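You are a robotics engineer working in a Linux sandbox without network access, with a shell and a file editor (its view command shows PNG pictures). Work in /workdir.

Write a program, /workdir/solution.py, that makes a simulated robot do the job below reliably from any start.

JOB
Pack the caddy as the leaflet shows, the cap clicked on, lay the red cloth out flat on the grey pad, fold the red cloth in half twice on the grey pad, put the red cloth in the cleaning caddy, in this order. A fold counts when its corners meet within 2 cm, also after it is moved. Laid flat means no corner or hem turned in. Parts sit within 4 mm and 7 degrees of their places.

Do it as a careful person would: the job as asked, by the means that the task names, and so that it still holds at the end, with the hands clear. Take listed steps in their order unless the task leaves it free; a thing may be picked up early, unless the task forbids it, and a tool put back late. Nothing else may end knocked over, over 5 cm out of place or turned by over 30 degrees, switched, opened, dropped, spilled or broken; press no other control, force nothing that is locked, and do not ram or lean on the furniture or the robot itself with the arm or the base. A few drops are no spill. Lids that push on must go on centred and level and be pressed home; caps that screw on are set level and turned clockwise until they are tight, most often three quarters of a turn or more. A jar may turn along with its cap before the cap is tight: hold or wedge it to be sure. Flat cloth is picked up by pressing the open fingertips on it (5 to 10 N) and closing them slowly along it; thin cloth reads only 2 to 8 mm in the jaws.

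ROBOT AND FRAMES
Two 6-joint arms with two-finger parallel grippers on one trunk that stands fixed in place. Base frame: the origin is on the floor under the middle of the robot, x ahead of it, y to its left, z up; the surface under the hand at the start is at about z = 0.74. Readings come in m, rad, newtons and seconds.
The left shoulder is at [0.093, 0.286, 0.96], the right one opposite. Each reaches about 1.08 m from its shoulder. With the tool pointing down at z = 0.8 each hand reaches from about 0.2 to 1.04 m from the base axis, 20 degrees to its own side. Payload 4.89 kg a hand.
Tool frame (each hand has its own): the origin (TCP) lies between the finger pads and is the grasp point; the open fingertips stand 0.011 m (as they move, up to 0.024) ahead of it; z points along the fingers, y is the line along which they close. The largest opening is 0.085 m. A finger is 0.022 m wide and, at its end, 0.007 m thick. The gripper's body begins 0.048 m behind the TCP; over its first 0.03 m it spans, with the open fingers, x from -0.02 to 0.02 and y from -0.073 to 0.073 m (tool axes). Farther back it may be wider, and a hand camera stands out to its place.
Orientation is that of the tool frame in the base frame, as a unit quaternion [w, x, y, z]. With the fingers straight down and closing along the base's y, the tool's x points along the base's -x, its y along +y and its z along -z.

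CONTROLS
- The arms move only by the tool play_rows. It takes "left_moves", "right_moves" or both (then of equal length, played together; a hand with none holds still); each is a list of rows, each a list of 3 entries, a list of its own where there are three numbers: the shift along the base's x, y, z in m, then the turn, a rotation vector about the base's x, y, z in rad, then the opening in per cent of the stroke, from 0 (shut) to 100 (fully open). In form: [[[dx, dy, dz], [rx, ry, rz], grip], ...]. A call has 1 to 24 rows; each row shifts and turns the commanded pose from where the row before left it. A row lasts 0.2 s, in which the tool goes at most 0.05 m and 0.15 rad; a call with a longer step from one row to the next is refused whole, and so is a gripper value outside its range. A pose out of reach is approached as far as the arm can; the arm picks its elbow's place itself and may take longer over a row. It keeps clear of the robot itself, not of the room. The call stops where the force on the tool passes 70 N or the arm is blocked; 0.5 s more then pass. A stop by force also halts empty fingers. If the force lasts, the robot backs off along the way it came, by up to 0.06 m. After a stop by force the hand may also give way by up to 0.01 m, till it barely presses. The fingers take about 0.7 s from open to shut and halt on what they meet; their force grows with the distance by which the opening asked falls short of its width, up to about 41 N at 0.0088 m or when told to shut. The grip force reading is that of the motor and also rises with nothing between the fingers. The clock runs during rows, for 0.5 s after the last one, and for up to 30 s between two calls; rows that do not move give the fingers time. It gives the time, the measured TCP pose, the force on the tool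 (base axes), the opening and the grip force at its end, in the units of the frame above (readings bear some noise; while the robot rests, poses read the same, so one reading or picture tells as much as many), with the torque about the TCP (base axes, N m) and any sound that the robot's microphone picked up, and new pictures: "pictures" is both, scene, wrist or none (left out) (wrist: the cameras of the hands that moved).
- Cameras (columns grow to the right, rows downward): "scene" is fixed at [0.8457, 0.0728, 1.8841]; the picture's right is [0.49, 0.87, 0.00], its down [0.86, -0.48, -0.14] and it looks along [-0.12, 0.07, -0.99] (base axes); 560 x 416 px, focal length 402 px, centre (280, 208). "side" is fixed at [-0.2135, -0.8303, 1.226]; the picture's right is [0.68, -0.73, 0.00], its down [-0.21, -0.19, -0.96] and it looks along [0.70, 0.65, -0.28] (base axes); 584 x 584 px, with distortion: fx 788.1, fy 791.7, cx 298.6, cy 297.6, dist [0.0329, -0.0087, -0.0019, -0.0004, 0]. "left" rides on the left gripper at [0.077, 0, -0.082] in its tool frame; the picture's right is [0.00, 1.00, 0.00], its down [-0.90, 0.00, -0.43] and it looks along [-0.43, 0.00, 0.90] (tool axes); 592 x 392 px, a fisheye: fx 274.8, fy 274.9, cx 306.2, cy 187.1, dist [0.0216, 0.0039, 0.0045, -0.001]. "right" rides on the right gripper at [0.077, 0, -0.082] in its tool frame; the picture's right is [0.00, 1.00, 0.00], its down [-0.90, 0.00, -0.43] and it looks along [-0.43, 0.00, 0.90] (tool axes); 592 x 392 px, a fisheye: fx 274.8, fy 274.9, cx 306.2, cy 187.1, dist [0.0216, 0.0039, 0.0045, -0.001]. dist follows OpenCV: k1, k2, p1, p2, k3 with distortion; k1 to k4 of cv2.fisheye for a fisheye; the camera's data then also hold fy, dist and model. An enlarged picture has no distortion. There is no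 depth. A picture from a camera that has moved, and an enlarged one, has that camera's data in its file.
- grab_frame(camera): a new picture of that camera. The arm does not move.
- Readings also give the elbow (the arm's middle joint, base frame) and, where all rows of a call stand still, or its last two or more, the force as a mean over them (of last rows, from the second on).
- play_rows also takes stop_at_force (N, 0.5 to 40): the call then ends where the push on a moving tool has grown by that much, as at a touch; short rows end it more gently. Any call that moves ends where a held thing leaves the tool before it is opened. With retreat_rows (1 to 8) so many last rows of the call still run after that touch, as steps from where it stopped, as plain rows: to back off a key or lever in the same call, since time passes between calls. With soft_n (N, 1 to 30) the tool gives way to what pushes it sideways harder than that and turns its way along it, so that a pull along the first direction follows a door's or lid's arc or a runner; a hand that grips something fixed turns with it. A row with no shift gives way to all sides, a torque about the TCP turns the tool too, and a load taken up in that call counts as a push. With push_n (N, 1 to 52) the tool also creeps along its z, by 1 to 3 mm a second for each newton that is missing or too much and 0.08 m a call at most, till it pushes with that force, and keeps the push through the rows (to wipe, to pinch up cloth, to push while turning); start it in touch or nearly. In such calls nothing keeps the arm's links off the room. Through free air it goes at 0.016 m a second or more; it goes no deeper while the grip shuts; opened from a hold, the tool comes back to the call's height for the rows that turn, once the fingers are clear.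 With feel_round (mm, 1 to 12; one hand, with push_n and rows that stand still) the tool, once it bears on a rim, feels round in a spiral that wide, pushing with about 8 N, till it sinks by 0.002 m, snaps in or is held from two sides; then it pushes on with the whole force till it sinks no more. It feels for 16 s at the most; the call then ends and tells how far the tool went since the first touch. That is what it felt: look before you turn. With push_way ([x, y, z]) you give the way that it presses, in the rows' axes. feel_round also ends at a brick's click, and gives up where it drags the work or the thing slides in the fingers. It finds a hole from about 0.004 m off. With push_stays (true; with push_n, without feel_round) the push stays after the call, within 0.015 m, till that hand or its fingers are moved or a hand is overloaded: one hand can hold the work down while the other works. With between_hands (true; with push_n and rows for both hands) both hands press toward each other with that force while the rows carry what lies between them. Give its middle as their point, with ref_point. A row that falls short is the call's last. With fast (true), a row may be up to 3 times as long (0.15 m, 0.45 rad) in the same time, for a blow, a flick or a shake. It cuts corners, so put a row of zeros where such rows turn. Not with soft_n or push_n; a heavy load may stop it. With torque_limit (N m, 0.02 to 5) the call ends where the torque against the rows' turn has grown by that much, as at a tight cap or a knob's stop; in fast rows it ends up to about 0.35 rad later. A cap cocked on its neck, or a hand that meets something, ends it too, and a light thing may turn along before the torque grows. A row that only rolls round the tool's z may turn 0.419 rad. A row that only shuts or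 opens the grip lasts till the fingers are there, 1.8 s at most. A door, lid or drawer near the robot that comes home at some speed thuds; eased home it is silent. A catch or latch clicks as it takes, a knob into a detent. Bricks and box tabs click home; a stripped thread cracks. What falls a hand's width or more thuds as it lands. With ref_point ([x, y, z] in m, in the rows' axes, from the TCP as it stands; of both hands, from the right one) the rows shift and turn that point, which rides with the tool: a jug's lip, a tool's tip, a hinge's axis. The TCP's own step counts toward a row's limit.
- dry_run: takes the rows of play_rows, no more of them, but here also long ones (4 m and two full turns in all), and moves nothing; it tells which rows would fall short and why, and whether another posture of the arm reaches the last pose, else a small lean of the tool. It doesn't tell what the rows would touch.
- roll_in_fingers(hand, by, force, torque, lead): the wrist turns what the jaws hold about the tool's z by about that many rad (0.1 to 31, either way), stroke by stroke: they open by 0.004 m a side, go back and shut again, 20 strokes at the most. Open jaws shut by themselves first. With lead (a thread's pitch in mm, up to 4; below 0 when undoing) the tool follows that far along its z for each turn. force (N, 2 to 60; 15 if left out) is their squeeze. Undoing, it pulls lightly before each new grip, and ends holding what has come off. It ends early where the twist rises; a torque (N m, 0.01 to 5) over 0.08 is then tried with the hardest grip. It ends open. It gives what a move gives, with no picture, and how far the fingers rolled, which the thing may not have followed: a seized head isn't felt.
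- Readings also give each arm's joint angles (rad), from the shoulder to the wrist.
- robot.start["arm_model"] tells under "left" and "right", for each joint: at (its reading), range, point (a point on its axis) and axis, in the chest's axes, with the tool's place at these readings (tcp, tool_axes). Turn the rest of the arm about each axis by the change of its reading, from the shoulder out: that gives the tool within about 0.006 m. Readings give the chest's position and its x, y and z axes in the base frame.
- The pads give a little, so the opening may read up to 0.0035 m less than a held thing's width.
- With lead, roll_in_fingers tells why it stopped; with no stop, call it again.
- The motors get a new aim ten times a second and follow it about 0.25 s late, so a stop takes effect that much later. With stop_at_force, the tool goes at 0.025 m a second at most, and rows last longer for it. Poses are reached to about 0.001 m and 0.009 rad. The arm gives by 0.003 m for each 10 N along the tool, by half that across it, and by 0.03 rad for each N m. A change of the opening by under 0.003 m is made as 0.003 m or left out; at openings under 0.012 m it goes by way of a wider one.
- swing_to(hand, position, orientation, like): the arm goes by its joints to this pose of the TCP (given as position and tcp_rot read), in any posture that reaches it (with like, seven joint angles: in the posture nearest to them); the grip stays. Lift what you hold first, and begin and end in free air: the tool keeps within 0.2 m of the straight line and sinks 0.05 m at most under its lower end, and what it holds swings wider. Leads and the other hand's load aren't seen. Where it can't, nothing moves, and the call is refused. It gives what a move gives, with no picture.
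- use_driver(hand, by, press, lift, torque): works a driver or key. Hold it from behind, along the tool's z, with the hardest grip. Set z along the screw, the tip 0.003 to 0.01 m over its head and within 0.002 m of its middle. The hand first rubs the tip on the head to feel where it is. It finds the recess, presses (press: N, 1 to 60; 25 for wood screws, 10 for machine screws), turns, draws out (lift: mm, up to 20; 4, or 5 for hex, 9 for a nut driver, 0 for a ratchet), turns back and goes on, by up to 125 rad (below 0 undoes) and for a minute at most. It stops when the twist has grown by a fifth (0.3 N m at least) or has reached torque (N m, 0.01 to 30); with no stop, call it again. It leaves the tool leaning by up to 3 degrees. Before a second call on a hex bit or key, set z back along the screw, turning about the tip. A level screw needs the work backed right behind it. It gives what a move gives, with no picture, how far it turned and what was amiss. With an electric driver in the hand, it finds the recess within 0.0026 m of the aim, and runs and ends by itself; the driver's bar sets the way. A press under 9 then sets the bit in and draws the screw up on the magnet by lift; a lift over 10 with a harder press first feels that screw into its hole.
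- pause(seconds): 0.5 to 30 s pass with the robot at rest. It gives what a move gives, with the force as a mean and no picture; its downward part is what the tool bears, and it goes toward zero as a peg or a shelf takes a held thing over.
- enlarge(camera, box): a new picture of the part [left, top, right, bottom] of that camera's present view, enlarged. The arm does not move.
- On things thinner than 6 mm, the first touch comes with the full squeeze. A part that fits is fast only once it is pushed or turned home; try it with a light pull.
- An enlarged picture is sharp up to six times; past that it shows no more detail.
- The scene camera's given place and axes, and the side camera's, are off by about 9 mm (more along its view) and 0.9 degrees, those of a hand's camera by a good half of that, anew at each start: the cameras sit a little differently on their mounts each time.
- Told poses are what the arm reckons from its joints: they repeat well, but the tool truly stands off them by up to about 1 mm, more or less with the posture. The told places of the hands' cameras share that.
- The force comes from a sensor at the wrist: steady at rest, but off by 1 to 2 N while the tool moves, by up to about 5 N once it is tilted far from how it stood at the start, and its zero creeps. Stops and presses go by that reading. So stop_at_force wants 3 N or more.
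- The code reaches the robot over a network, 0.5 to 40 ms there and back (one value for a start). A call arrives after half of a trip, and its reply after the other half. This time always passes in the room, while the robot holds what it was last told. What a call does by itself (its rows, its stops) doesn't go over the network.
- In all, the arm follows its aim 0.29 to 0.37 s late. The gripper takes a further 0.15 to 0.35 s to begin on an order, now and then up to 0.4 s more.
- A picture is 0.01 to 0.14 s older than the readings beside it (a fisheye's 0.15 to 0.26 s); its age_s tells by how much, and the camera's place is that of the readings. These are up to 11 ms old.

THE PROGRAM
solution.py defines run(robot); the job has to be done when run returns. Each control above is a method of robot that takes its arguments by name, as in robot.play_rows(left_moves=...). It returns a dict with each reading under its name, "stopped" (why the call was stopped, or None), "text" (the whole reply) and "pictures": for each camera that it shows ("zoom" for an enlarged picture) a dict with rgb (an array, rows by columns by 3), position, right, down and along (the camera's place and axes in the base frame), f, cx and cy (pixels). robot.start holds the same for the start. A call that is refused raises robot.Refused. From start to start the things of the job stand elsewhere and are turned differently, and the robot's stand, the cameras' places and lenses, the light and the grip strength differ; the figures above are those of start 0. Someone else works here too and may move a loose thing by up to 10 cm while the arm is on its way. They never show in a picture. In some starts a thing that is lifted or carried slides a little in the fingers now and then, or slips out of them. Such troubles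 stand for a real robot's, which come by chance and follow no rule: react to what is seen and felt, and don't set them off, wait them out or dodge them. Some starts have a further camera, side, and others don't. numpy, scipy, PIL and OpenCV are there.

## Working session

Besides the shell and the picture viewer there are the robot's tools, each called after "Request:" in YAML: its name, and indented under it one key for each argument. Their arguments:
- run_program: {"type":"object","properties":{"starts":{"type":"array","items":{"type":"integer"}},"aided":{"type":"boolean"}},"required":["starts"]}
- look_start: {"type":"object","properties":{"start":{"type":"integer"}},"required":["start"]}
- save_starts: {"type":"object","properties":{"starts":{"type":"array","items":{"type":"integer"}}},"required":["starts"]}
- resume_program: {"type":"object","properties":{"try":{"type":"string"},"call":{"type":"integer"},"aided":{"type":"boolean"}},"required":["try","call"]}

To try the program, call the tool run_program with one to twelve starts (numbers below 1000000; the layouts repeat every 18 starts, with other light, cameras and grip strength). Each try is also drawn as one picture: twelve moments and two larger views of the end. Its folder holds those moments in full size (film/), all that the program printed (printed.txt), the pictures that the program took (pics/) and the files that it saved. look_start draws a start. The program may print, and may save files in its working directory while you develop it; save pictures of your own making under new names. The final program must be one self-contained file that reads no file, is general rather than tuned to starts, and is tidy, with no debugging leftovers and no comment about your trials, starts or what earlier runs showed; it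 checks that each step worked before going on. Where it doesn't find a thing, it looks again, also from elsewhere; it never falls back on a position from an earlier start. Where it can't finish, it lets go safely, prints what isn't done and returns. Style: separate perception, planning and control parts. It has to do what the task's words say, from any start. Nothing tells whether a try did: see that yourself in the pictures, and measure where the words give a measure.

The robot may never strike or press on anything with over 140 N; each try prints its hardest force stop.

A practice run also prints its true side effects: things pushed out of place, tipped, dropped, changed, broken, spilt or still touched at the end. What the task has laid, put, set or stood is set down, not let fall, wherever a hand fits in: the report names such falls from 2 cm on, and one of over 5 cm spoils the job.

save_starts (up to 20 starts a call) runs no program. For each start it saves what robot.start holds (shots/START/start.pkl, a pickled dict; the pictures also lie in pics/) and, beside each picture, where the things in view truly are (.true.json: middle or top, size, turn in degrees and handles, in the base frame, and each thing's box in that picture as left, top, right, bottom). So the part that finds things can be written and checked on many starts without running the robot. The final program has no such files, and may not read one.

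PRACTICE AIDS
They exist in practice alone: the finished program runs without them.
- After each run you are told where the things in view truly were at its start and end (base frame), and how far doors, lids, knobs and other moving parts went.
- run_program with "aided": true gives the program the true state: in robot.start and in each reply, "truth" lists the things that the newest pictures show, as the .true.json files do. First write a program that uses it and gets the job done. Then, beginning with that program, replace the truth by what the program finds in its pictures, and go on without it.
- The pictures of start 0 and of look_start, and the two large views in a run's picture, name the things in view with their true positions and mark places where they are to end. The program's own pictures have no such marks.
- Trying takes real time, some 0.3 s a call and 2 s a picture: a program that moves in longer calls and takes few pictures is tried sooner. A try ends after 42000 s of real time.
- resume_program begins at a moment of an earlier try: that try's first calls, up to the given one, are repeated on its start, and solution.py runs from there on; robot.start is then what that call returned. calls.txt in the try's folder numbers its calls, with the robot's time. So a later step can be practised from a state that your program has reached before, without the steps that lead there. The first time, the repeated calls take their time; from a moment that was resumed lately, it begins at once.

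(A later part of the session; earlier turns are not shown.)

```bash
cd /workdir/dev; cat src/35_parts.py src/57_grasps.py
```

```text
# ======================================================================================
# Perception: the loose parts
# ======================================================================================

def lathe(*profile):
    """Corners of a solid of revolution about z, from pairs of radius and height."""
    angles = np.arange(32) * math.pi / 16
    return [[r * math.cos(a), r * math.sin(a), z] for r, z in profile for a in angles]


def brick(x, y, z):
    return list(itertools.product(x, y, z))


class Piece:
    """A convex piece of a part, of one colour; joined names the faces that others cover."""

    def __init__(self, corners, colour, tint=None, joined=(), label=(1.0, 1.0)):
        hull = ConvexHull(corners)
        self.corners, self.colour, self.tint, self.label = hull.points, colour, tint, label
        self.faces = hull.equations
        self.planes = np.unique(hull.equations.round(7), axis=0)
        self.bare = ~(self.faces[:, :3] @ np.reshape(joined, (-1, 3)).T > 0.999).any(1)
        self.face, slot = np.divmod(np.arange(3 * len(self.faces)), 3)
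        self.neighbour = hull.neighbors[self.face, slot]
        self.apex, self.a, self.b = (hull.points[hull.simplices[self.face, (slot + k) % 3]]
                                     for k in range(3))

    def entry(self, eye, rays):
        """How far each ray runs from the eye to this piece; infinity where it misses."""
        height = self.planes[:, :3] @ eye + self.planes[:, 3]
        slope = rays @ self.planes[:, :3].T
        slope[np.abs(slope) < 1e-9] = 1e-9
        reach = -height / slope
        enters = np.where(slope < 0, reach, 0.0).max(1)
        return np.where(enters < np.where(slope > 0, reach, np.inf).min(1), enters, np.inf)

    def outline(self, eye):
        """Edges round the faces that show from the eye."""
        shown = self.bare & (self.faces[:, :3] @ eye + self.faces[:, 3] > 0)
        rim = np.flatnonzero(shown[self.face] & ~shown[self.neighbour])
        lengths = np.linalg.norm(self.b[rim] - self.a[rim], axis=1)
        counts = np.ceil(lengths / 0.003).astype(int)
        share = np.concatenate([[]] + [(np.arange(n) + 0.5) / n for n in counts])[:, None]
        a, b, apex = (np.repeat(v[rim], counts, axis=0) for v in (self.a, self.b, self.apex))
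        along = (b - a) / np.repeat(lengths, counts)[:, None]
        out = (a - apex) - along * ((a - apex) * along).sum(1, keepdims=True)
        points = a + share * (b - a)
        edges = Edges(points, along, out / np.linalg.norm(out, axis=1, keepdims=True), self.tint)
        return edges.only(~self.labelled(points))

    def labelled(self, points):
        return (points[:, 2] > self.label[0]) & (points[:, 2] < self.label[1])


class Part:
    """A loose part; its frame lies in its middle, and z points up when it is in its place.

    rests lists the part's axes that can point up as it lies or stands, the wanted one first;
    grips lists (point, closing axis, width, squeeze) for the fingers; twins lists the turns that
    leave it as it is, or is None for a round part."""

    def __init__(self, name, pieces, rests, grips, twins):
        self.name, self.pieces, self.grips = name, pieces, grips
        self.round = twins is None
        self.twins = [turn(UP * k * math.pi / 12) for k in range(24)] if self.round else twins
        self.corners = np.vstack([p.corners for p in pieces])
        self.size = np.ptp(self.corners, axis=0)
        self.rests = [turn(unit(np.cross(up, UP) + [1e-9, 0, 0]) * math.acos(up[2])) for up in rests]
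        self.key = pieces[0].colour
        grid = np.stack(np.meshgrid(*[np.linspace(-s / 2 + 0.006, s / 2 - 0.006, max(2, int(s / 0.011)))
                                      for s in self.size]), -1).reshape(-1, 3)
        depth = np.max([-(grid @ p.planes[:, :3].T + p.planes[:, 3]).max(1) for p in pieces], axis=0)
        self.balls = np.column_stack([grid, np.full(len(grid), 0.007)])[depth > -0.003]

    def resting(self, R, point, level):
        """The pose in which the part, turned by R, rests on this level over the point."""
        return Pose(at_height(point, level - (self.corners @ R[2]).min()), R)

    def lowest(self, pose):
        return pose.p[2] + (self.corners @ pose.R[2]).min()

    def boxes(self, pose):
        return [Box(pose @ Pose((p.corners.min(0) + p.corners.max(0)) / 2),
                    np.ptp(p.corners, axis=0), self.round) for p in self.pieces]

    def nearest_twin(self, pose, like):
        """The pose that looks like the first and is turned most like the second."""
        if self.round:
            tilt = np.cross(like.R[:, 2], pose.R[:, 2])
            angle = math.atan2(np.linalg.norm(tilt), like.R[:, 2] @ pose.R[:, 2])
            return Pose(pose.p, turn(unit(tilt + 1e-9 * like.R[:, 0]) * angle) @ like.R)
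        return Pose(pose.p, max((pose.R @ t for t in self.twins),
                                key=lambda R: np.trace(R.T @ like.R)))

    def offset(self, pose, other):
        """How far (m, rad) the part is from one pose to the other."""
        return (np.linalg.norm(pose.p - other.p),
                np.linalg.norm(turn_between(self.nearest_twin(pose, other).R, other.R)))

    def balls_at(self, pose):
        return np.column_stack([pose.apply(self.balls[:, :3]), self.balls[:, 3]])

    def first_hits(self, eye, rays):
        """The piece that each ray meets first (-1 for none), and how far away."""
        reach = np.array([p.entry(eye, rays) for p in self.pieces])
        return np.where(np.isfinite(reach.min(0)), reach.argmin(0), -1), reach.min(0)

    def edges(self, eye):
        edges = Edges()
        for piece in self.pieces:
            if piece.tint is None:
                continue
            outline = piece.outline(eye)
            if not len(outline.points):
                continue
            away = outline.points - eye
            distance = np.linalg.norm(away, axis=1)
            rays = away / distance[:, None]
            _, reach = self.first_hits(eye, rays)
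            aside = np.cross(rays, outline.along)
            aside *= (np.sign((aside * outline.outward).sum(1))
                      / (np.linalg.norm(aside, axis=1) + 1e-9))[:, None]
            behind, _ = self.first_hits(eye, away + 0.0015 * aside)
            alike = np.array([p.colour == piece.colour for p in self.pieces] + [False])[behind]
            edges += outline.only((reach > distance - 0.001) & ~alike)
        return edges


BOTTLE = Part("mister bottle",
              [Piece(lathe((0.021, -0.063), (0.021, 0.0242), (0.0177, 0.0298), (0.012, 0.0366)),
                     "blue", BLUISH, [UP], label=(-0.033, 0.018)),
               Piece(lathe((0.011, 0.0366), (0.011, 0.0488)), "white", WHITISH, [-UP]),
               Piece(lathe((0.0067, 0.0488), (0.0067, 0.063)), "white", WHITISH, [-UP])],
              [(0, 0, 1), (1, 0, 0)], [((0, 0, 0.012), (0, 1, 0), 0.042, 0.008)], None)
CAP = Part("mister cap", [Piece(lathe((0.0145, -0.016), (0.0145, 0.016)), "white", WHITISH)],
           [(0, 0, 1), (1, 0, 0)], [((0, 0, 0.002), (0, 1, 0), 0.029, 0.006)], None)
ERASER = Part("felt eraser",
              [Piece(brick((-0.0082, 0.0082), (-0.0225, 0.0225), (-0.0425, 0.0425)), "yellow",
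                     YELLOWISH, [(1, 0, 0), (-1, 0, 0)])]
              + [Piece(brick((s * 0.0082, s * 0.0123), (-0.0225, 0.0225), (-0.0425, 0.0425)), "dark")
                 for s in (1, -1)],
              [(0, 0, 1), (0, 1, 0), (1, 0, 0)],
              [((0, 0, 0.026), (1, 0, 0), 0.025, 0.014), ((0, 0, 0.026), (0, 1, 0), 0.045, 0.02)],
              [np.diag(d) for d in ((1, 1, 1), (-1, -1, 1), (1, -1, -1), (-1, 1, -1))])
BRUSH = Part("dusting brush",
             [Piece(brick((-0.008, 0.008), (-0.008, 0.008), (-0.0675, 0.0115)), "red", REDDISH, [UP]),
              Piece(brick((-0.019, 0.019), (-0.008, 0.008), (0.0115, 0.031)), "grey"),
              Piece(brick((-0.018, 0.018), (-0.007, 0.007), (0.031, 0.0685)), "wood", WOODEN, [-UP])],
             [(0, 1, 0), (1, 0, 0)],
             [((0, 0, 0.02), (1, 0, 0), 0.038, 0.008), ((0, 0, 0.02), (0, 1, 0), 0.016, 0.008)],
             [np.diag(d) for d in ((1, 1, 1), (-1, -1, 1))])
PARTS = (BOTTLE, CAP, ERASER, BRUSH)


class Patch:
    """A sparse grid of a view's pixels round a point, against which poses of a part are scored."""

    def __init__(self, view, point, radius, count=44):
        half = radius / view.pixel_size(point)
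        steps = np.linspace(-half, half, count)
        grid = np.round(view.project(point) + np.stack(np.meshgrid(steps, steps), -1)).astype(int)
        self.shape, self.view = grid.shape[:2], view
        self.pixels = np.clip(grid.reshape(-1, 2), 0, view.lens.size - 1)
        self.rays = view.rays(grid.reshape(-1, 2))
        self.seen = view.shows(view.pose.p + self.rays * np.linalg.norm(point - view.pose.p))

    def mask(self, colour):
        return getattr(self.view.colours, colour)[self.pixels[:, 1], self.pixels[:, 0]] & self.seen

    def paint(self, part, pose):
        """For each pixel, the piece of the part that should show there; -1 for none, -2 for a label."""
        eye, rays = pose.inverse().apply(self.view.pose.p), self.rays @ pose.R
        pieces, reach = part.first_hits(eye, rays)
        first = np.flatnonzero(pieces == 0)
        pieces[first[part.pieces[0].labelled(eye + rays[first] * reach[first, None])]] = -2
        return pieces

    def likeness(self, part, pose):
        """0 to 1: how well the colours bear out the part at this pose."""
        pieces = self.paint(part, pose)
        shown = (pieces >= 0) & self.seen
        key = self.mask(part.key)
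        if ((pieces == 0) & self.seen).sum() < 4:
            return 0.0
        near = ndimage.binary_dilation((pieces != -1).reshape(self.shape), iterations=4).ravel()
        stray = (key & near & (pieces == -1)).sum()
        right = sum((self.mask("grey" if p.colour in ("white", "dark") else p.colour)
                     & (pieces == i)).sum() for i, p in enumerate(part.pieces))
        own = (key & (pieces == 0)).sum() / (((pieces == 0) & self.seen).sum() + stray)
        in_view = min(1.0, 3.0 * shown.sum() / (pieces >= 0).sum())
        return in_view * (0.5 * own + 0.5 * right / (shown.sum() + stray))


def colour_blobs(view, colour, outline):
    """Middles (pixels) of the patches of one colour that lie over the table, largest first."""
    least, bridge = {"white": (0.015, 0.0), "red": (0.009, 0.0), "blue": (0.004, 0.05),
                     "yellow": (0.003, 0.004)}[colour]
    level = TABLE_HEIGHT + 0.02
    pixel = view.pixel_size(view.on_level(view.lens.size / 2.0, level))
    mask = getattr(view.colours, colour).astype(np.uint8)
    mask = cv2.morphologyEx(mask, cv2.MORPH_OPEN, np.ones((max(2, int(least / pixel)),) * 2))
    labels, count = ndimage.label(cv2.dilate(mask, np.ones((1 + int(bridge / pixel),) * 2)))
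    blobs = []
    for index, window in enumerate(ndimage.find_objects(labels), 1):
        rows, columns = np.nonzero((labels[window] == index) & (mask[window] > 0))
        middle = np.array([columns.mean() + window[1].start, rows.mean() + window[0].start])
        point = view.on_level(middle, level)
        area = len(rows) * view.pixel_size(point) ** 2
        if 1.2e-4 < area < 8e-3 and view.shows([point])[0] and within(outline, point, 0.02):
            blobs.append((area, middle))
    return [middle for _, middle in sorted(blobs, key=lambda b: -b[0])]


def refine_part(part, pose, views, doubt=(0.01, 0.01, 0, 0, 0, 0.3),
                reaches=(0.01, 0.005, 0.0025, 0.0015)):
    """The pose near this one that fits the views best, and a score for it (0 to 1)."""
    pose, share = fit_pose(part, pose, views, doubt, reaches)
    patches = [Patch(view, pose.p, 0.6 * part.size.max() + 0.012) for view in views]
    return pose, 0.6 * max(patch.likeness(part, pose) for patch in patches) + 0.4 * share


def spot_part(part, view, outline, level_at):
    """The resting pose of the part that fits the view best, and its score (0 to 1)."""
    best = (None, 0.0)
    for middle in colour_blobs(view, part.key, outline)[:8]:
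        guesses = []
        for number, rest in enumerate(part.rests):
            anchor = view.on_level(middle, part.resting(rest, UP, TABLE_HEIGHT).p[2])
            level = level_at(anchor)
            patch = Patch(view, anchor, part.size.max() * (0.9 if part is BRUSH else 0.75) + 0.01, 36)
            half_turn = part is ERASER or part is CAP
            yaws = [0.0] if part.round and not number else np.arange(0, 6.28 / (1 + half_turn), 0.3927)
            for yaw in yaws:
                pose = part.resting(turn(UP * yaw) @ rest, anchor, level)
                drawn = patch.pixels[patch.paint(part, pose) == 0]
                if len(drawn):
                    pose = pose.shifted(view.on_level(middle, pose.p[2])
                                        - view.on_level(drawn.mean(0), pose.p[2]))
                    guesses.append((patch.likeness(part, pose) - 0.04 * number, number, pose))
        for likeness, number, pose in sorted(guesses, key=lambda g: -g[0])[:5]:
            if likeness > 0.3:
                pose, score = refine_part(part, pose, [view])
                if within(outline, pose.p):
                    best = max(best, (pose, score - 0.04 * number), key=lambda b: b[1])
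        if best[1] > 0.8:
            break
    return best


def hollowness(view, cap):
    """How much darker the middle of the cap's end that faces the camera is than that end's rim."""
    end = np.array([0.0, 0.0, math.copysign(0.016, cap.R[:, 2] @ (view.pose.p - cap.p))])
    rim, *inner = (view.sample(view.project(cap.apply(Edges.ring(end, r, BRIGHT).points))[None],
                               view.colours.level) for r in (0.0128, 0.008, 0.004))
    return math.log(np.median(rim) / np.percentile(inner, 20))
# ======================================================================================
# Planning: grasps, and the moves that take a part to its seat
# ======================================================================================

STAND_OFF, RAKE = 0.07, 0.05
CAMERA_AXIS = unit([-0.43, 0.0, 0.9])


def backed_off(tool, distance):
    return tool.shifted(-distance * tool.R[:, 2])


class Grasp:
    """Where the tool is in a part's frame; depth is how far the fingertips pass the grip point."""

    def __init__(self, tool, width, squeeze, depth):
        self.tool, self.width, self.depth = tool, width, depth
        self.opening, self.closing = min(width + 0.02, STROKE), width - squeeze
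        side, tip = width / 2 + 0.007, finger_reach(width)
        self.fingertips = np.array(brick((-0.011, 0.011), (-side, side), (tip,)))

    @classmethod
    def all_of(cls, part):
        grasps, shape = [], Boxes(part.boxes(Pose(np.zeros(3))))
        for point, axis, width, squeeze in part.grips:
            for angle, depth in itertools.product(np.radians(np.arange(0, 360, 10)),
                                                  (0.019, 0.013, 0.008, 0.003, -0.001)):
                along = turn(angle * np.array(axis)) @ -UP
                tool = Pose(np.array(point) - along * (finger_reach(width) - depth),
                            np.column_stack([np.cross(axis, along), axis, along]))
                grasp = cls(tool, width, squeeze, depth)
                if shape.gap(placed_balls(tool, grasp.opening)) > 0.003:
                    grasps.append(grasp)
        return grasps


class Transfer:
    """One hand takes a part from one pose to another; each is the twin that the grasp refers to."""

    def __init__(self, hand, grasp, source, target, cost):
        self.hand, self.grasp, self.source, self.target, self.cost = hand, grasp, source, target, cost


class PartPlanner:
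    """Finds the hands and grasps that take one part to its seat, by way of the pad if need be."""

    def __init__(self, part, arms, room):
        self.part, self.arms, self.room = part, arms, room
        self.grasps = Grasp.all_of(part)

    def cost(self, arm, grasp, tool, hard, soft):
        """How awkward it is to hold the part with the tool at this pose; None where it cannot be."""
        if tool.R[2, 2] > -0.3 or abs(tool.R[2, 1]) > 0.14 or not arm.reaches(tool):
            return None
        spare, roll, _ = arm.posture(tool)
        if abs(roll) > arm.roll_limit - 0.25:
            return None
        tips = tool.apply(grasp.fingertips)
        ground = (tips[:, 2] - self.room.level_at(tips)).min()
        if ground < 0.0015 or not (arm.reaches(backed_off(tool, STAND_OFF), 0.008)
                                   and arm.reaches(tool.raised(0.072), 0.006)):
            return None
        balls = arm.balls(tool, grasp.opening)
        body = balls[(balls[:, :3] - tool.p) @ tool.R[:, 2] < -0.02]
        swept = np.vstack([balls, placed_balls(backed_off(tool, 0.035), grasp.opening),
                           placed_balls(backed_off(tool, STAND_OFF), grasp.opening)])
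        free = min(hard.gap(swept), (body[:, 2] - body[:, 3]).min() - self.room.pad.p[2])
        if free < 0.003:
            return None
        slant = math.acos(-tool.R[2] @ CAMERA_AXIS)
        return (0.5 * math.acos(-tool.R[2, 2]) ** 2 + 0.25 * slant ** 2 + 0.03 * roll ** 2
                + 60 * max(0.02 - free, 0) + 30 * max(0.035 - spare, 0)
                + 10 * np.clip(0.01 - soft.gap(swept), 0, 0.04)
                + 30 * (0.019 - grasp.depth) + 60 * max(0.004 - ground, 0) + 3 * abs(tool.R[2, 1]))

    def holds(self, pose):
        """For each hand and grasp that can hold the part at this pose: the cost and the best twin."""
        hard = Boxes(self.room.boxes(without=self.part, cloth=False))
        soft = Boxes([self.room.heap] if self.room.heap else [])
        options = {}
        for hand, arm in self.arms.items():
            if np.linalg.norm(pose.p - arm.base) > 1.16:
                continue
            for twin in (Pose(pose.p, pose.R @ t) for t in self.part.twins):
                for grasp in self.grasps:
                    cost = self.cost(arm, grasp, twin @ grasp.tool, hard, soft)
                    if cost is not None and cost < options.get((hand, grasp), (np.inf,))[0]:
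                        options[hand, grasp] = (cost, twin)
        return options

    def relay_point(self):
        """A free place on the pad that both hands reach."""
        boxes = Boxes(self.room.boxes(without=self.part))
        points = self.room.pad.apply(brick(np.arange(-0.1, 0.11, 0.02), np.arange(-0.1, 0.11, 0.02), (0,)))
        farthest = np.max([np.linalg.norm(points - arm.base, axis=1) for arm in self.arms.values()], axis=0)
        return points[np.argmin(farthest - 3 * np.minimum(boxes.distances(points + 0.02 * UP), 0.11))]

    def first_transfer(self, pose):
        """The first move of the cheapest sequence from this pose to the seat; None if there is none."""
        places = [pose, self.room.seat(self.part)]
        options = [self.holds(p) for p in places]
        if not options[0]:
            return None
        point = self.relay_point()
        for number, rest in enumerate([None] + self.part.rests[:2]):
            if rest is not None:
                alike = self.part.round and rest[2, 2] > 0.9
                stops = [self.part.resting(turn(UP * yaw) @ rest, point, point[2])
                         for yaw in ([0.0] if alike else np.radians(np.arange(0, 360, 30)))]
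                options += [self.holds(stop) for stop in stops]
            transfer, total = self.cheapest(options)
            if transfer and (number or total < 4.5):
                return transfer
        return None

    @staticmethod
    def cheapest(options):
        """Shortest way from the first place to the second: its first move, and its cost."""
        def link(a, b):
            key = min(a.keys() & b.keys(), key=lambda k: a[k][0] + b[k][0], default=None)
            return key and Transfer(*key, a[key][1], b[key][1], 2.0 + a[key][0] + b[key][0])

        queue, done, order = [(0.0, 0, 0, None)], set(), itertools.count(1)
        while queue:
            total, _, place, first = heapq.heappop(queue)
            if place == 1:
                return first, total
            if place not in done:
                done.add(place)
                for other in set(range(len(options))) - done:
                    move = link(options[place], options[other])
                    if move:
                        heapq.heappush(queue, (total + move.cost, next(order), other, first or move))
        return None, np.inf

    def raking(self, pose):
        """A hand, and the poses between which its shut fingertips draw the part out of a tight place."""
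        part, room = self.part, self.room
        hard, balls = Boxes(room.boxes(without=part, cloth=False)), part.balls_at(pose)
        top, home = (balls[:, 2] + balls[:, 3]).max(), bearing(room.pad.p - pose.p)
        rolls = part.round and abs(pose.R[2, 2]) < 0.5

        def awkward(way):
            free = hard.gap(part.balls_at(pose.shifted(RAKE * way)))
            return abs(wrap(bearing(way) - home)) + 2 * rolls * abs(way @ pose.R[:, 2]) - 40 * min(free, 0.025)

        ways = sorted(map(heading, home + np.arange(-2.0, 2.1, 0.25)), key=awkward)
        for way, lean, hand in itertools.product(ways[:8], np.arange(0.0, 1.1, 0.15), HANDS):
            point, arm = at_height(pose.p, top - 0.004), self.arms[hand]
            if rolls:
                across = way - (way @ pose.R[:, 2]) * pose.R[:, 2]
                point += -0.35 * part.size[0] * across - 0.2 * part.size[0] * UP
            R = tool_axes(arm.outward(point), lean)
            tool = Pose(point - finger_reach(0.0) * R[:, 2], R)
            stages = [tool.raised(0.06), tool, tool.shifted(RAKE * way)]
            if all(arm.reaches(q, 0.006) and hard.gap(arm.balls(q, 0.0)) > 0.0 for q in stages):
                return hand, tool, way
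        raise Trouble("no hand can take the %s where it is" % part.name)

    def resting_place(self, hand, grasp):
        """Where on the pad this hand can set the part down, as it holds it."""
        point, options = self.relay_point(), []
        hard = Boxes(self.room.boxes(without=self.part, cloth=False))
        for (number, rest), twin, yaw in itertools.product(
                enumerate(self.part.rests), self.part.twins, np.radians(np.arange(0, 360, 30))):
            pose = self.part.resting(turn(UP * yaw) @ rest @ twin, point, point[2] + 0.002)
            cost = self.cost(self.arms[hand], grasp, pose @ grasp.tool, hard, Boxes([]))
            if cost is not None:
                options.append((cost + number, pose.raised(-0.002)))
        if not options:
            raise Trouble("there is no place to set the %s down" % self.part.name)
        return min(options, key=lambda option: option[0])[1]
```

```bash
cd /workdir/dev; cat build.py dbg.py var.py fake.py ed.py mk.py
```

```text
import glob,sys,os
D=os.path.dirname(os.path.abspath(__file__))
def source(): return "\n\n".join(open(f).read().rstrip()+"\n" for f in sorted(glob.glob(D+'/src/*.py')))
if __name__=='__main__':
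    s=source()
    open(D+'/lib.py','w').write(s)
    for extra in sys.argv[1:]:
        s+="\n\n"+open(extra).read()
    compile(s,'solution.py','exec')
    open(D+'/../solution.py','w').write(s)
    print(len(s.splitlines()),'lines')
import pickle, time, traceback
np.set_printoptions(precision=4, suppress=True, linewidth=170)
T0 = time.time(); TRUE = {}; NPIC = [0]; LASTPIC = [0]
def log(*a):
    with open('log.txt', 'a') as f: print(*a, file=f)
def keep(name, obj): pickle.dump(obj, open(name + '.pkl', 'wb'))
def note(reply):
    for t in reply.get('truth', []) or []:
        TRUE[t['name'], 'centre' in t] = t
def truth(name, centre=True): return TRUE.get((name, centre))
def pictured(rig, cam, reply):
    note(reply); NPIC[0] += 1; LASTPIC[0] = next(iter(reply["pictures"].values()))
LIMIT = [700]
def played(rig, paths, count, options):
    r = rig.reading
    if r['time_s'] > LIMIT[0]: raise RuntimeError('time limit')
    extra = [l[:170] for l in r['text'].split('\n') if l.strip() and not l.startswith(('left_', 'right_', 'chest', 'time_s', 'left joints', 'right joints', 'stopped', 'truth'))]
    log('    t%.1f' % r['time_s'], count, {k: v for k, v in options.items() if k != 'push_way'} or '', *['%s %s gap %.1f gf %.0f F %s' % (h[0], rig.pose(h).p, 1000 * rig.gap(h), r[h + '_grip_force'], rig.force(h).round(1)) for h in paths], 'STOP ' + r['stopped'][:130] if r['stopped'] else '', extra or '')
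def off(rig, part, pose):
    t = truth(part.name)
    if not t: return ''
    return 'err %s tilt %.1f/%s' % (((pose.p - t['centre']) * 1000).round(1), math.degrees(math.acos(min(1, abs(pose.R[2, 2])))), t.get('tilt'))
def caddy_off(rig, pose):
    t = truth('cleaning caddy')
    if not t: return ''
    return 'err %s yaw %.1f/%s' % (((pose.raised(0.021).p - t['centre']) * 1000).round(1), math.degrees(bearing(pose.R[:, 0])), t.get('yaw'))
def told(s):
    r = s.room
    log('overview caddy', caddy_off(s.rig, r.caddy), 'heap', r.heap and (r.heap.pose.p, r.heap.half), *['\n    %s %s' % (p.name, off(s.rig, p, q)) for p, q in r.loose.items()])
def where(rig, hand, part, tag):
    ld = rig.loads[hand]
    log('  at', tag, 'seat off', ((rig.pose(hand) @ ld[1]).p - rig.room.seat(part).p) * 1000 if ld else (rig.pose(hand).p - rig.room.seat(part).p) * 1000, 'T', rig.reading[hand + '_ft_torque'])
def checkpoint(rig, name):
    r = rig.room
    keep('cp_' + name, dict(cams={n: (c.correction.p, c.correction.R, c.gains) for n, c in rig.cameras.items()}, pad=(r.pad.p, r.pad.R), outline=r.outline, **({'caddy': (r.caddy.p, r.caddy.R)} if r.caddy else {}), packed=[p.name for p in r.packed], t=rig.reading['time_s']))
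    log('CHECKPOINT', name, 't', rig.reading['time_s'], 'pics', NPIC[0], 'real', round(time.time() - T0))
def resumed(robot, cp):
    """rig for a resumed run; cp is a checkpoint pickle"""
    d = pickle.load(open(cp, 'rb'))
    robot.start['pictures'] = {}
    for n in HANDS + ('scene',):
        r = robot.grab_frame(camera=n); note(r); robot.start['pictures'][n] = r['pictures'][n]
    room = Room(); rig = Rig(robot, room); survey = Survey(rig, room)
    for n, (p, R, g) in d['cams'].items():
        rig.cameras[n].correction = Pose(p, R); rig.cameras[n].gains = g
    room.pad = Pose(*d['pad']); room.packed = {p for p in PARTS if p.name in d['packed']}
    scene = View(rig.cameras['scene'], robot.start['pictures']['scene'], np.vstack([rig.balls(h) for h in HANDS]))
    room.outline = d.get('outline', None)
    if room.outline is None: room.outline = spot_table(scene, room.table)
    room.leaflet = spot_leaflet(scene, room.pad); room.caddy = Pose(*d['caddy']) if 'caddy' in d else Caddy.spot(scene, room.table)
    for h in HANDS:
        if rig.gap(h) < 0.008: rig.asked[h] = 0.0
    return room, rig, survey
NSHEET = [0]
def true_corners(rig):
    t = truth('red cloth')
    return (np.array(t['own_corners']), t['lies_open']) if t and 'own_corners' in t else (np.zeros((0, 3)), 0)
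def sheet_seen(rig, S, tag=''):
    tc, opened = true_corners(rig); NSHEET[0] += 1
    im = np.clip(S.rgb * 200 / np.percentile(S.rgb[S.mask > 0], 95), 0, 255).astype(np.uint8).copy()
    cv2.polylines(im, [S.plan.cell(S.outline).round().astype(np.int32)], True, (255, 255, 0), 1)
    im = np.ascontiguousarray(im.transpose(1, 0, 2)[::-1, ::-1]); H, W = im.shape[:2]
    def px(p): c = S.plan.cell(p); return (int(W - 1 - c[1]), int(H - 1 - c[0]))
    for e, col in zip(S.hems(), [(0, 255, 0), (255, 160, 0), (60, 60, 255)]): cv2.polylines(im, [np.array([px(p) for p in e.line], np.int32)], False, col, 2)
    keep('sheet%02d' % NSHEET[0], dict(rgb=S.rgb.astype(np.float16), seen=S.seen, origin=S.plan.origin, z=S.plan.z, true=tc))
    for p in tc: cv2.circle(im, px(p), 4, (0, 255, 255), 2)
    cv2.putText(im, '%s %.0f%% true %.0f t%.0f' % (tag, 100 * S.share, 100 * opened if opened <= 1.5 else opened, rig.reading['time_s']), (5, 22), 0, 0.7, (255, 255, 0), 2)
    cv2.imwrite('sheet%02d.png' % NSHEET[0], im[..., ::-1])
    log('SHEET', NSHEET[0], tag, 'area %.3f' % S.share, 'true', opened, (1000 * tc).round().astype(int).tolist(), 'hems', ['%.0f/%.0f' % (1000 * e.length, 1000 * e.merit) for e in S.hems()], 't%.0f' % rig.reading['time_s'], 'real', round(time.time() - T0))
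def side_shot(rig, p, size=0.5):
    try:
        r = rig.robot.grab_frame(camera='side') if 'side' not in SIDE else None
        if r: SIDE['side'] = r['pictures']['side']
        q = SIDE['side']; L = Lens(q); e = told_pose(q); u = L.pixels(e.inverse().apply(p)); h = L.f[0] * size / 2 / np.linalg.norm(p - e.p)
        u = np.clip(u, h, L.size - h); r = rig.robot.enlarge(camera='side', box=[int(v) for v in (*(u - h), *(u + h))]); note(r); return r
    except Exception as ex:
        r = rig.robot.grab_frame(camera='scene'); note(r); return r
SIDE = {}
def tips_vs_corners(rig, hands):
    tc, _ = true_corners(rig); out = []
    for h in hands:
        tip = rig.pose(h) @ Pose([0, 0, 0.024])
        if len(tc):
            k = np.linalg.norm(tc - tip.p, axis=1).argmin(); out.append('%s gap %.1f gf %.0f corner%d in tool %s' % (h[0], 1000 * rig.gap(h), rig.squeeze(h), k, (1000 * tip.inverse().apply(tc[k])).round(0)))
        else: out.append('%s gap %.1f gf %.0f' % (h[0], 1000 * rig.gap(h), rig.squeeze(h)))
    return out
def pinched(rig, holds):
    log('  PINCHED', ['%s gap %.1f gf %.0f' % (h[0], 1000 * rig.gap(h), rig.squeeze(h)) for h in holds])
def planned(f, c):
    log('  PLAN cost %.1f way %s' % (c.cost, c.way.round(1)), 'FLIP' * getattr(c, 'flip', 0), *['%s %s yaw %.2f lean %.2f draw %.0f -> %s swing %.2f lean %.2f' % (h[0], x.p.round(3), x.yaw, np.linalg.norm(x.tilt), 1000 * x.draw, c.end[h].p.round(3), c.end[h].yaw - x.yaw, np.linalg.norm(c.end[h].tilt)) for h, x in c.start.items()])
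    fn = 'sheet%02d.png' % f.shown if hasattr(f, 'shown') else None
    if fn:
        im = cv2.imread(fn); H, W = im.shape[:2]
        def px(p): q = f.sheet.plan.cell(p); return (int(W - 1 - q[1]), int(H - 1 - q[0]))
        for x in c.start.values():
            o = x.opened().p
            for s in (1, -1): cv2.line(im, px(o + s * 0.024 * x.line + 0.011 * heading(x.yaw)), px(o + s * 0.024 * x.line - 0.011 * heading(x.yaw)), (255, 0, 255), 5)
        cv2.imwrite(fn, im)
def hung(rig, span):
    m = (rig.pose('left').p + rig.pose('right').p) / 2; m = m if m[0] > 0.5 else rig.room.pad.p
    r = side_shot(rig, at_height(m, (m[2] + 0.74) / 2), 0.55 if m[2] > 1 else 0.4); NSHEET[0] += 1
    cv2.imwrite('sheet%02d.png' % NSHEET[0], next(iter(r['pictures'].values()))['rgb'][..., ::-1])
    log('  HUNG span %.3f' % span, *tips_vs_corners(rig, HANDS), [rig.force(h).round(1) for h in HANDS])
NTIP = [0]; TIPS = [True]
def tipshot(rig, hands, tag, dz=0.0, size=0.09):
    if not TIPS[0]: return
    for h in hands:
        p = rig.pose(h).apply([0, 0, 0.022]) + dz * UP
        rig.zoom(h, p, size); NTIP[0] += 1
        cv2.imwrite('tip%02d_%03d_%s_%s.png' % (NSHEET[0], NTIP[0], h[0], tag), LASTPIC[0]['rgb'][..., ::-1])
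def corners_now(rig, tag):
    rig.rest(); note(rig.robot.grab_frame(camera='scene')); tc, o = true_corners(rig)
    log('  CORNERS', tag, 't%.0f' % rig.reading['time_s'], o, (tc * 1000).round().astype(int).tolist()); return tc
def quad_seen(f, tag):
    sheet = f.inspect(); q = Quad(sheet); sheet_seen(f.rig, sheet, tag); f.sheet = sheet; f.shown = NSHEET[0]
    log('  QUAD', (q.corners[:, :2] * 1000).round().astype(int).tolist(), 'len', (q.lengths * 1000).round(), 'blunt', (q.blunt * 1000).round(), 'dents', (q.dents * 1000).round(), 'bulge %.0f' % (1000 * q.bulge))
    return q
def balance(rig, h):
    q = rig.pose(h); F = rig.force(h); T = np.array(rig.reading[h + '_ft_torque'])
    return 'F %.1f off %.0f z %.4f' % (F[2], 1000 * (T @ q.R[:, 0]) / -max(F[2], 1), q.apply([0, 0, finger_reach(rig.gap(h))])[2])
def corner_spread(rig):
    tc, o = true_corners(rig); d = cdist(tc, tc)
    return 'pairs 01 %.0f 12 %.0f 23 %.0f 30 %.0f 02 %.0f 13 %.0f' % tuple(1000 * d[a, b] for a, b in ((0, 1), (1, 2), (2, 3), (3, 0), (0, 2), (1, 3)))
def shot(rig, tag, p=None, size=0.3):
    rig.rest(); r = side_shot(rig, rig.room.pad.p + 0.03 * UP if p is None else p, size); NTIP[0] += 1
    cv2.imwrite('tip%02d_%03d_side_%s.png' % (NSHEET[0], NTIP[0], tag), next(iter(r['pictures'].values()))['rgb'][..., ::-1])
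    tc, o = true_corners(rig); log('  SHOT', tag, o, (tc * 1000).round().astype(int).tolist(), truth('red cloth').get('top_z'), ['%s gap %.1f gf %.0f' % (h[0], 1000 * rig.gap(h), rig.squeeze(h)) for h in HANDS])
def inspected(f, sheet):
    sheet_seen(f.rig, sheet); f.sheet = sheet; f.shown = NSHEET[0]
    try:
        q = Quad(sheet)
        log('  QUAD', (q.corners[:, :2] * 1000).round().astype(int).tolist(), 'len', (q.lengths * 1000).round(), 'blunt', (q.blunt * 1000).round(), 'dents', (q.dents * 1000).round(), 'bulge %.0f' % (1000 * q.bulge))
    except Exception as e: log('  QUAD failed', e)
def debug_start(robot):
    import os, re
    note(robot.start); cwd = os.getcwd(); m = re.search(r'start(\d+)', cwd)
    key = np.round(robot.start['pictures']['scene']['position'], 4).tolist()
    n = min(KEYS, key=lambda k: np.linalg.norm(np.array(KEYS[k]) - key)) if KEYS else -1
    P.update(VARIANTS.get(n, {})); LIMIT[0] = TIME_LIMIT
    log('START', n, cwd, key, P)
KEYS, VARIANTS, TIME_LIMIT = {}, {}, 1300
"""var.py 'python dict of start -> variant' [limit]: writes v_.py"""
import sys,pickle,numpy as np
V=eval(sys.argv[1]); K={n:np.round(pickle.load(open(f'/workdir/shots/{n}/start.pkl','rb'))['pictures']['scene']['position'],4).tolist() for n in V}
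open('/workdir/dev/v_.py','w').write('KEYS, VARIANTS, TIME_LIMIT = %r, %r, %s\n'%(K,V,sys.argv[2] if len(sys.argv)>2 else 1300))
"""dry test of the cloth control with a kinematic stand-in robot"""
import sys; sys.path.insert(0,'/workdir'); import os; os.makedirs('/tmp/fk',exist_ok=True)
import t_cloth, solution as s, numpy as np, pickle, copy
from scipy.spatial.transform import Rotation
D=t_cloth.D; os.chdir('/tmp/fk'); open('log.txt','w')
class Bot:
    def __init__(b,st): b.start=st; b.r={k:copy.deepcopy(v) for k,v in st.items()}; b.r['stopped']=None; b.r['text']=''; b.rows=0
    def play_rows(b,**k):
        for h in s.HANDS:
            rows=k.get(h+'_moves',[]); assert len(rows)<=24
            for i,(d,r,g) in enumerate(rows):
                assert np.linalg.norm(d)<=0.05 and np.linalg.norm(r)<=0.15 and 0<=g<=100,(d,r,g)
                b.r[h+'_position']=(np.array(b.r[h+'_position'])+d).tolist(); w,x,y,z=b.r[h+'_tcp_rot']
                x,y,z,w=(Rotation.from_rotvec(r)*Rotation.from_quat([x,y,z,w])).as_quat(); b.r[h+'_tcp_rot']=[w,x,y,z]; b.r[h+'_finger_gap']=max(g*0.00085,0.004)
            if rows: b.r[h+'_wrist_force']=[0,0,k.get('push_n',0)]; n=len(rows)
        b.r['time_s']+=0.2*n+0.5
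        if k.get('stop_at_force')==3.0 and abs(b.r['left_position'][1]-b.r['right_position'][1])>0.22: return dict(b.r,stopped='as much as was asked')
        return dict(b.r)
    def pause(b,seconds): return dict(b.r)
s.TIPS[0]=False; s.hung=lambda *a:0; s.corners_now=lambda *a:0; s.shot=lambda *a:0; s.checkpoint=lambda *a:0; s.corner_spread=lambda *a:0; s.LIMIT[0]=1e9
for n in map(int,sys.argv[1:]):
    R,room,T=t_cloth.setup(n); r2=s.Room(); r2.pad=s.Pose(room.pad.p); r2.caddy=s.Pose(room.caddy.p); r2.packed=set(s.PARTS); r2.leaflet=room.leaflet; r2.outline=np.array([[-1,0,room.pad.p[0]-0.19]])
    bot=Bot(pickle.load(open(f'/workdir/shots/{n}/start.pkl','rb'))); rig=s.Rig(bot,r2); f=s.Folder(rig,r2,None); rig.move(s.PARKING); m=r2.pad.p+[0,0.01,0.002]
    def tr(tag,fn):
        t=bot.r['time_s']
        try: fn(); rig.park()
        except s.Trouble as e:
            import traceback; print(n,tag,'TROUBLE',e,[(x.name,x.line[:50]) for x in traceback.extract_tb(e.__traceback__)][2:5]); f.free_hands()
        return '%s %.0f'%(tag,bot.r['time_s']-t)
    out=[]
    def Q(m,a,b,yaw=0):
        q=t_cloth.Q(m,a,b,yaw); S=s.Sheet.__new__(s.Sheet); c=q.corners; S.outline=np.vstack([np.linspace(c[i],c[(i+1)%4],100) for i in range(4)]); S.depth=lambda p: np.ones(len(p)); S.share=0.25; q.sheet=S; q.flaw=lambda f:None; return q
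    import glob
    f.inspect=lambda: Q(m,.2,.2).sheet
    class Sv: track_caddy=staticmethod(lambda b: np.zeros(3))
    f.survey=Sv; RQ=s.Quad if 'RQ' not in globals() else RQ
    if os.environ.get('SPREAD'):
      s.Quad=lambda sh: Q(m+[-0.09,0.02,0],.2,.296,0.05)
      for fn in ['027_start0/sheet01','027_start0/sheet03','027_start4/sheet01','027_start4/sheet03','027_start4/sheet05','027_start4/sheet08','026_start0/sheet05','027_start8/sheet01','027_start8/sheet03']:
        S=t_cloth.rebuild(pickle.load(open(f'/workdir/runs/{fn}.pkl','rb'))); S.__class__=s.Sheet; S=t_cloth.moved(S,(np.array(T['red cloth']['centre']) if fn.endswith('01') else m+[-0.05,0.05,0])-S.outline.mean(0)); g=s.opening_grabs(S,None)
        out.append(tr(fn[8:]+str([len(x.places) for x in g]),lambda: out.append(next((i for i,x in enumerate(g) if f.open_out(x)),'NO WAY'))))
      for e in range(4): out.append(tr('slide%d'%e,lambda: f.slide(Q(m-0.06*s.heading(e*np.pi/2),.296,.296,0.05),e)))
    s.Quad=lambda sh: Q(m,.148,.148)
    for tag,q,sp in (('f1',Q(m,.296,.296),[]),('f2 x',Q(m,.296,.148),[1]),('f2 x',Q(m,.296,.148),[3])): out.append(tr(tag,lambda: f.fold(q,sp)))
    f.inspect=lambda: Q(r2.caddy.apply(s.Caddy.TRAY_MIDDLE),.15,.15).sheet
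    for k in (2,4,5):
      s.P['stow']=k
      for sp in ([1,0],[3,2],[1,2],[3,0]): out.append(tr('stow%d/%s'%(k,sp),lambda: f.stow(Q(m,.148,.148),sp)))
    print(n,out)
def sub(f,a,b):
    f='/workdir/dev/src/'+f if '/' not in f else f
    s=open(f).read(); assert s.count(a)==1,(f,a,s.count(a)); open(f,'w').write(s.replace(a,b))
def between(f,a,b,new):
    f='/workdir/dev/src/'+f if '/' not in f else f
    s=open(f).read(); i=s.index(a); j=s.index(b,i+1) if b else len(s); open(f,'w').write(s[:i]+new+s[j:])
"""mk.py run cp body.py : build a resumable test"""
import sys,pickle,subprocess
d=open(f'/workdir/runs/{sys.argv[1]}/cp_{sys.argv[2]}.pkl','rb').read()
body=open(sys.argv[3]).read()
open('/tmp/body.py','w').write('CP=%r\n'%d+'''
def run(robot):
    open('cp.pkl','wb').write(CP)
    try:
        room, rig, survey = resumed(robot, 'cp.pkl'); LIMIT[0] = rig.reading['time_s'] + 500
        body(rig, room, survey)
    except Exception:
        log(traceback.format_exc())
'''+body)
subprocess.run(['python3','build.py','dbg.py','/tmp/body.py'])
```

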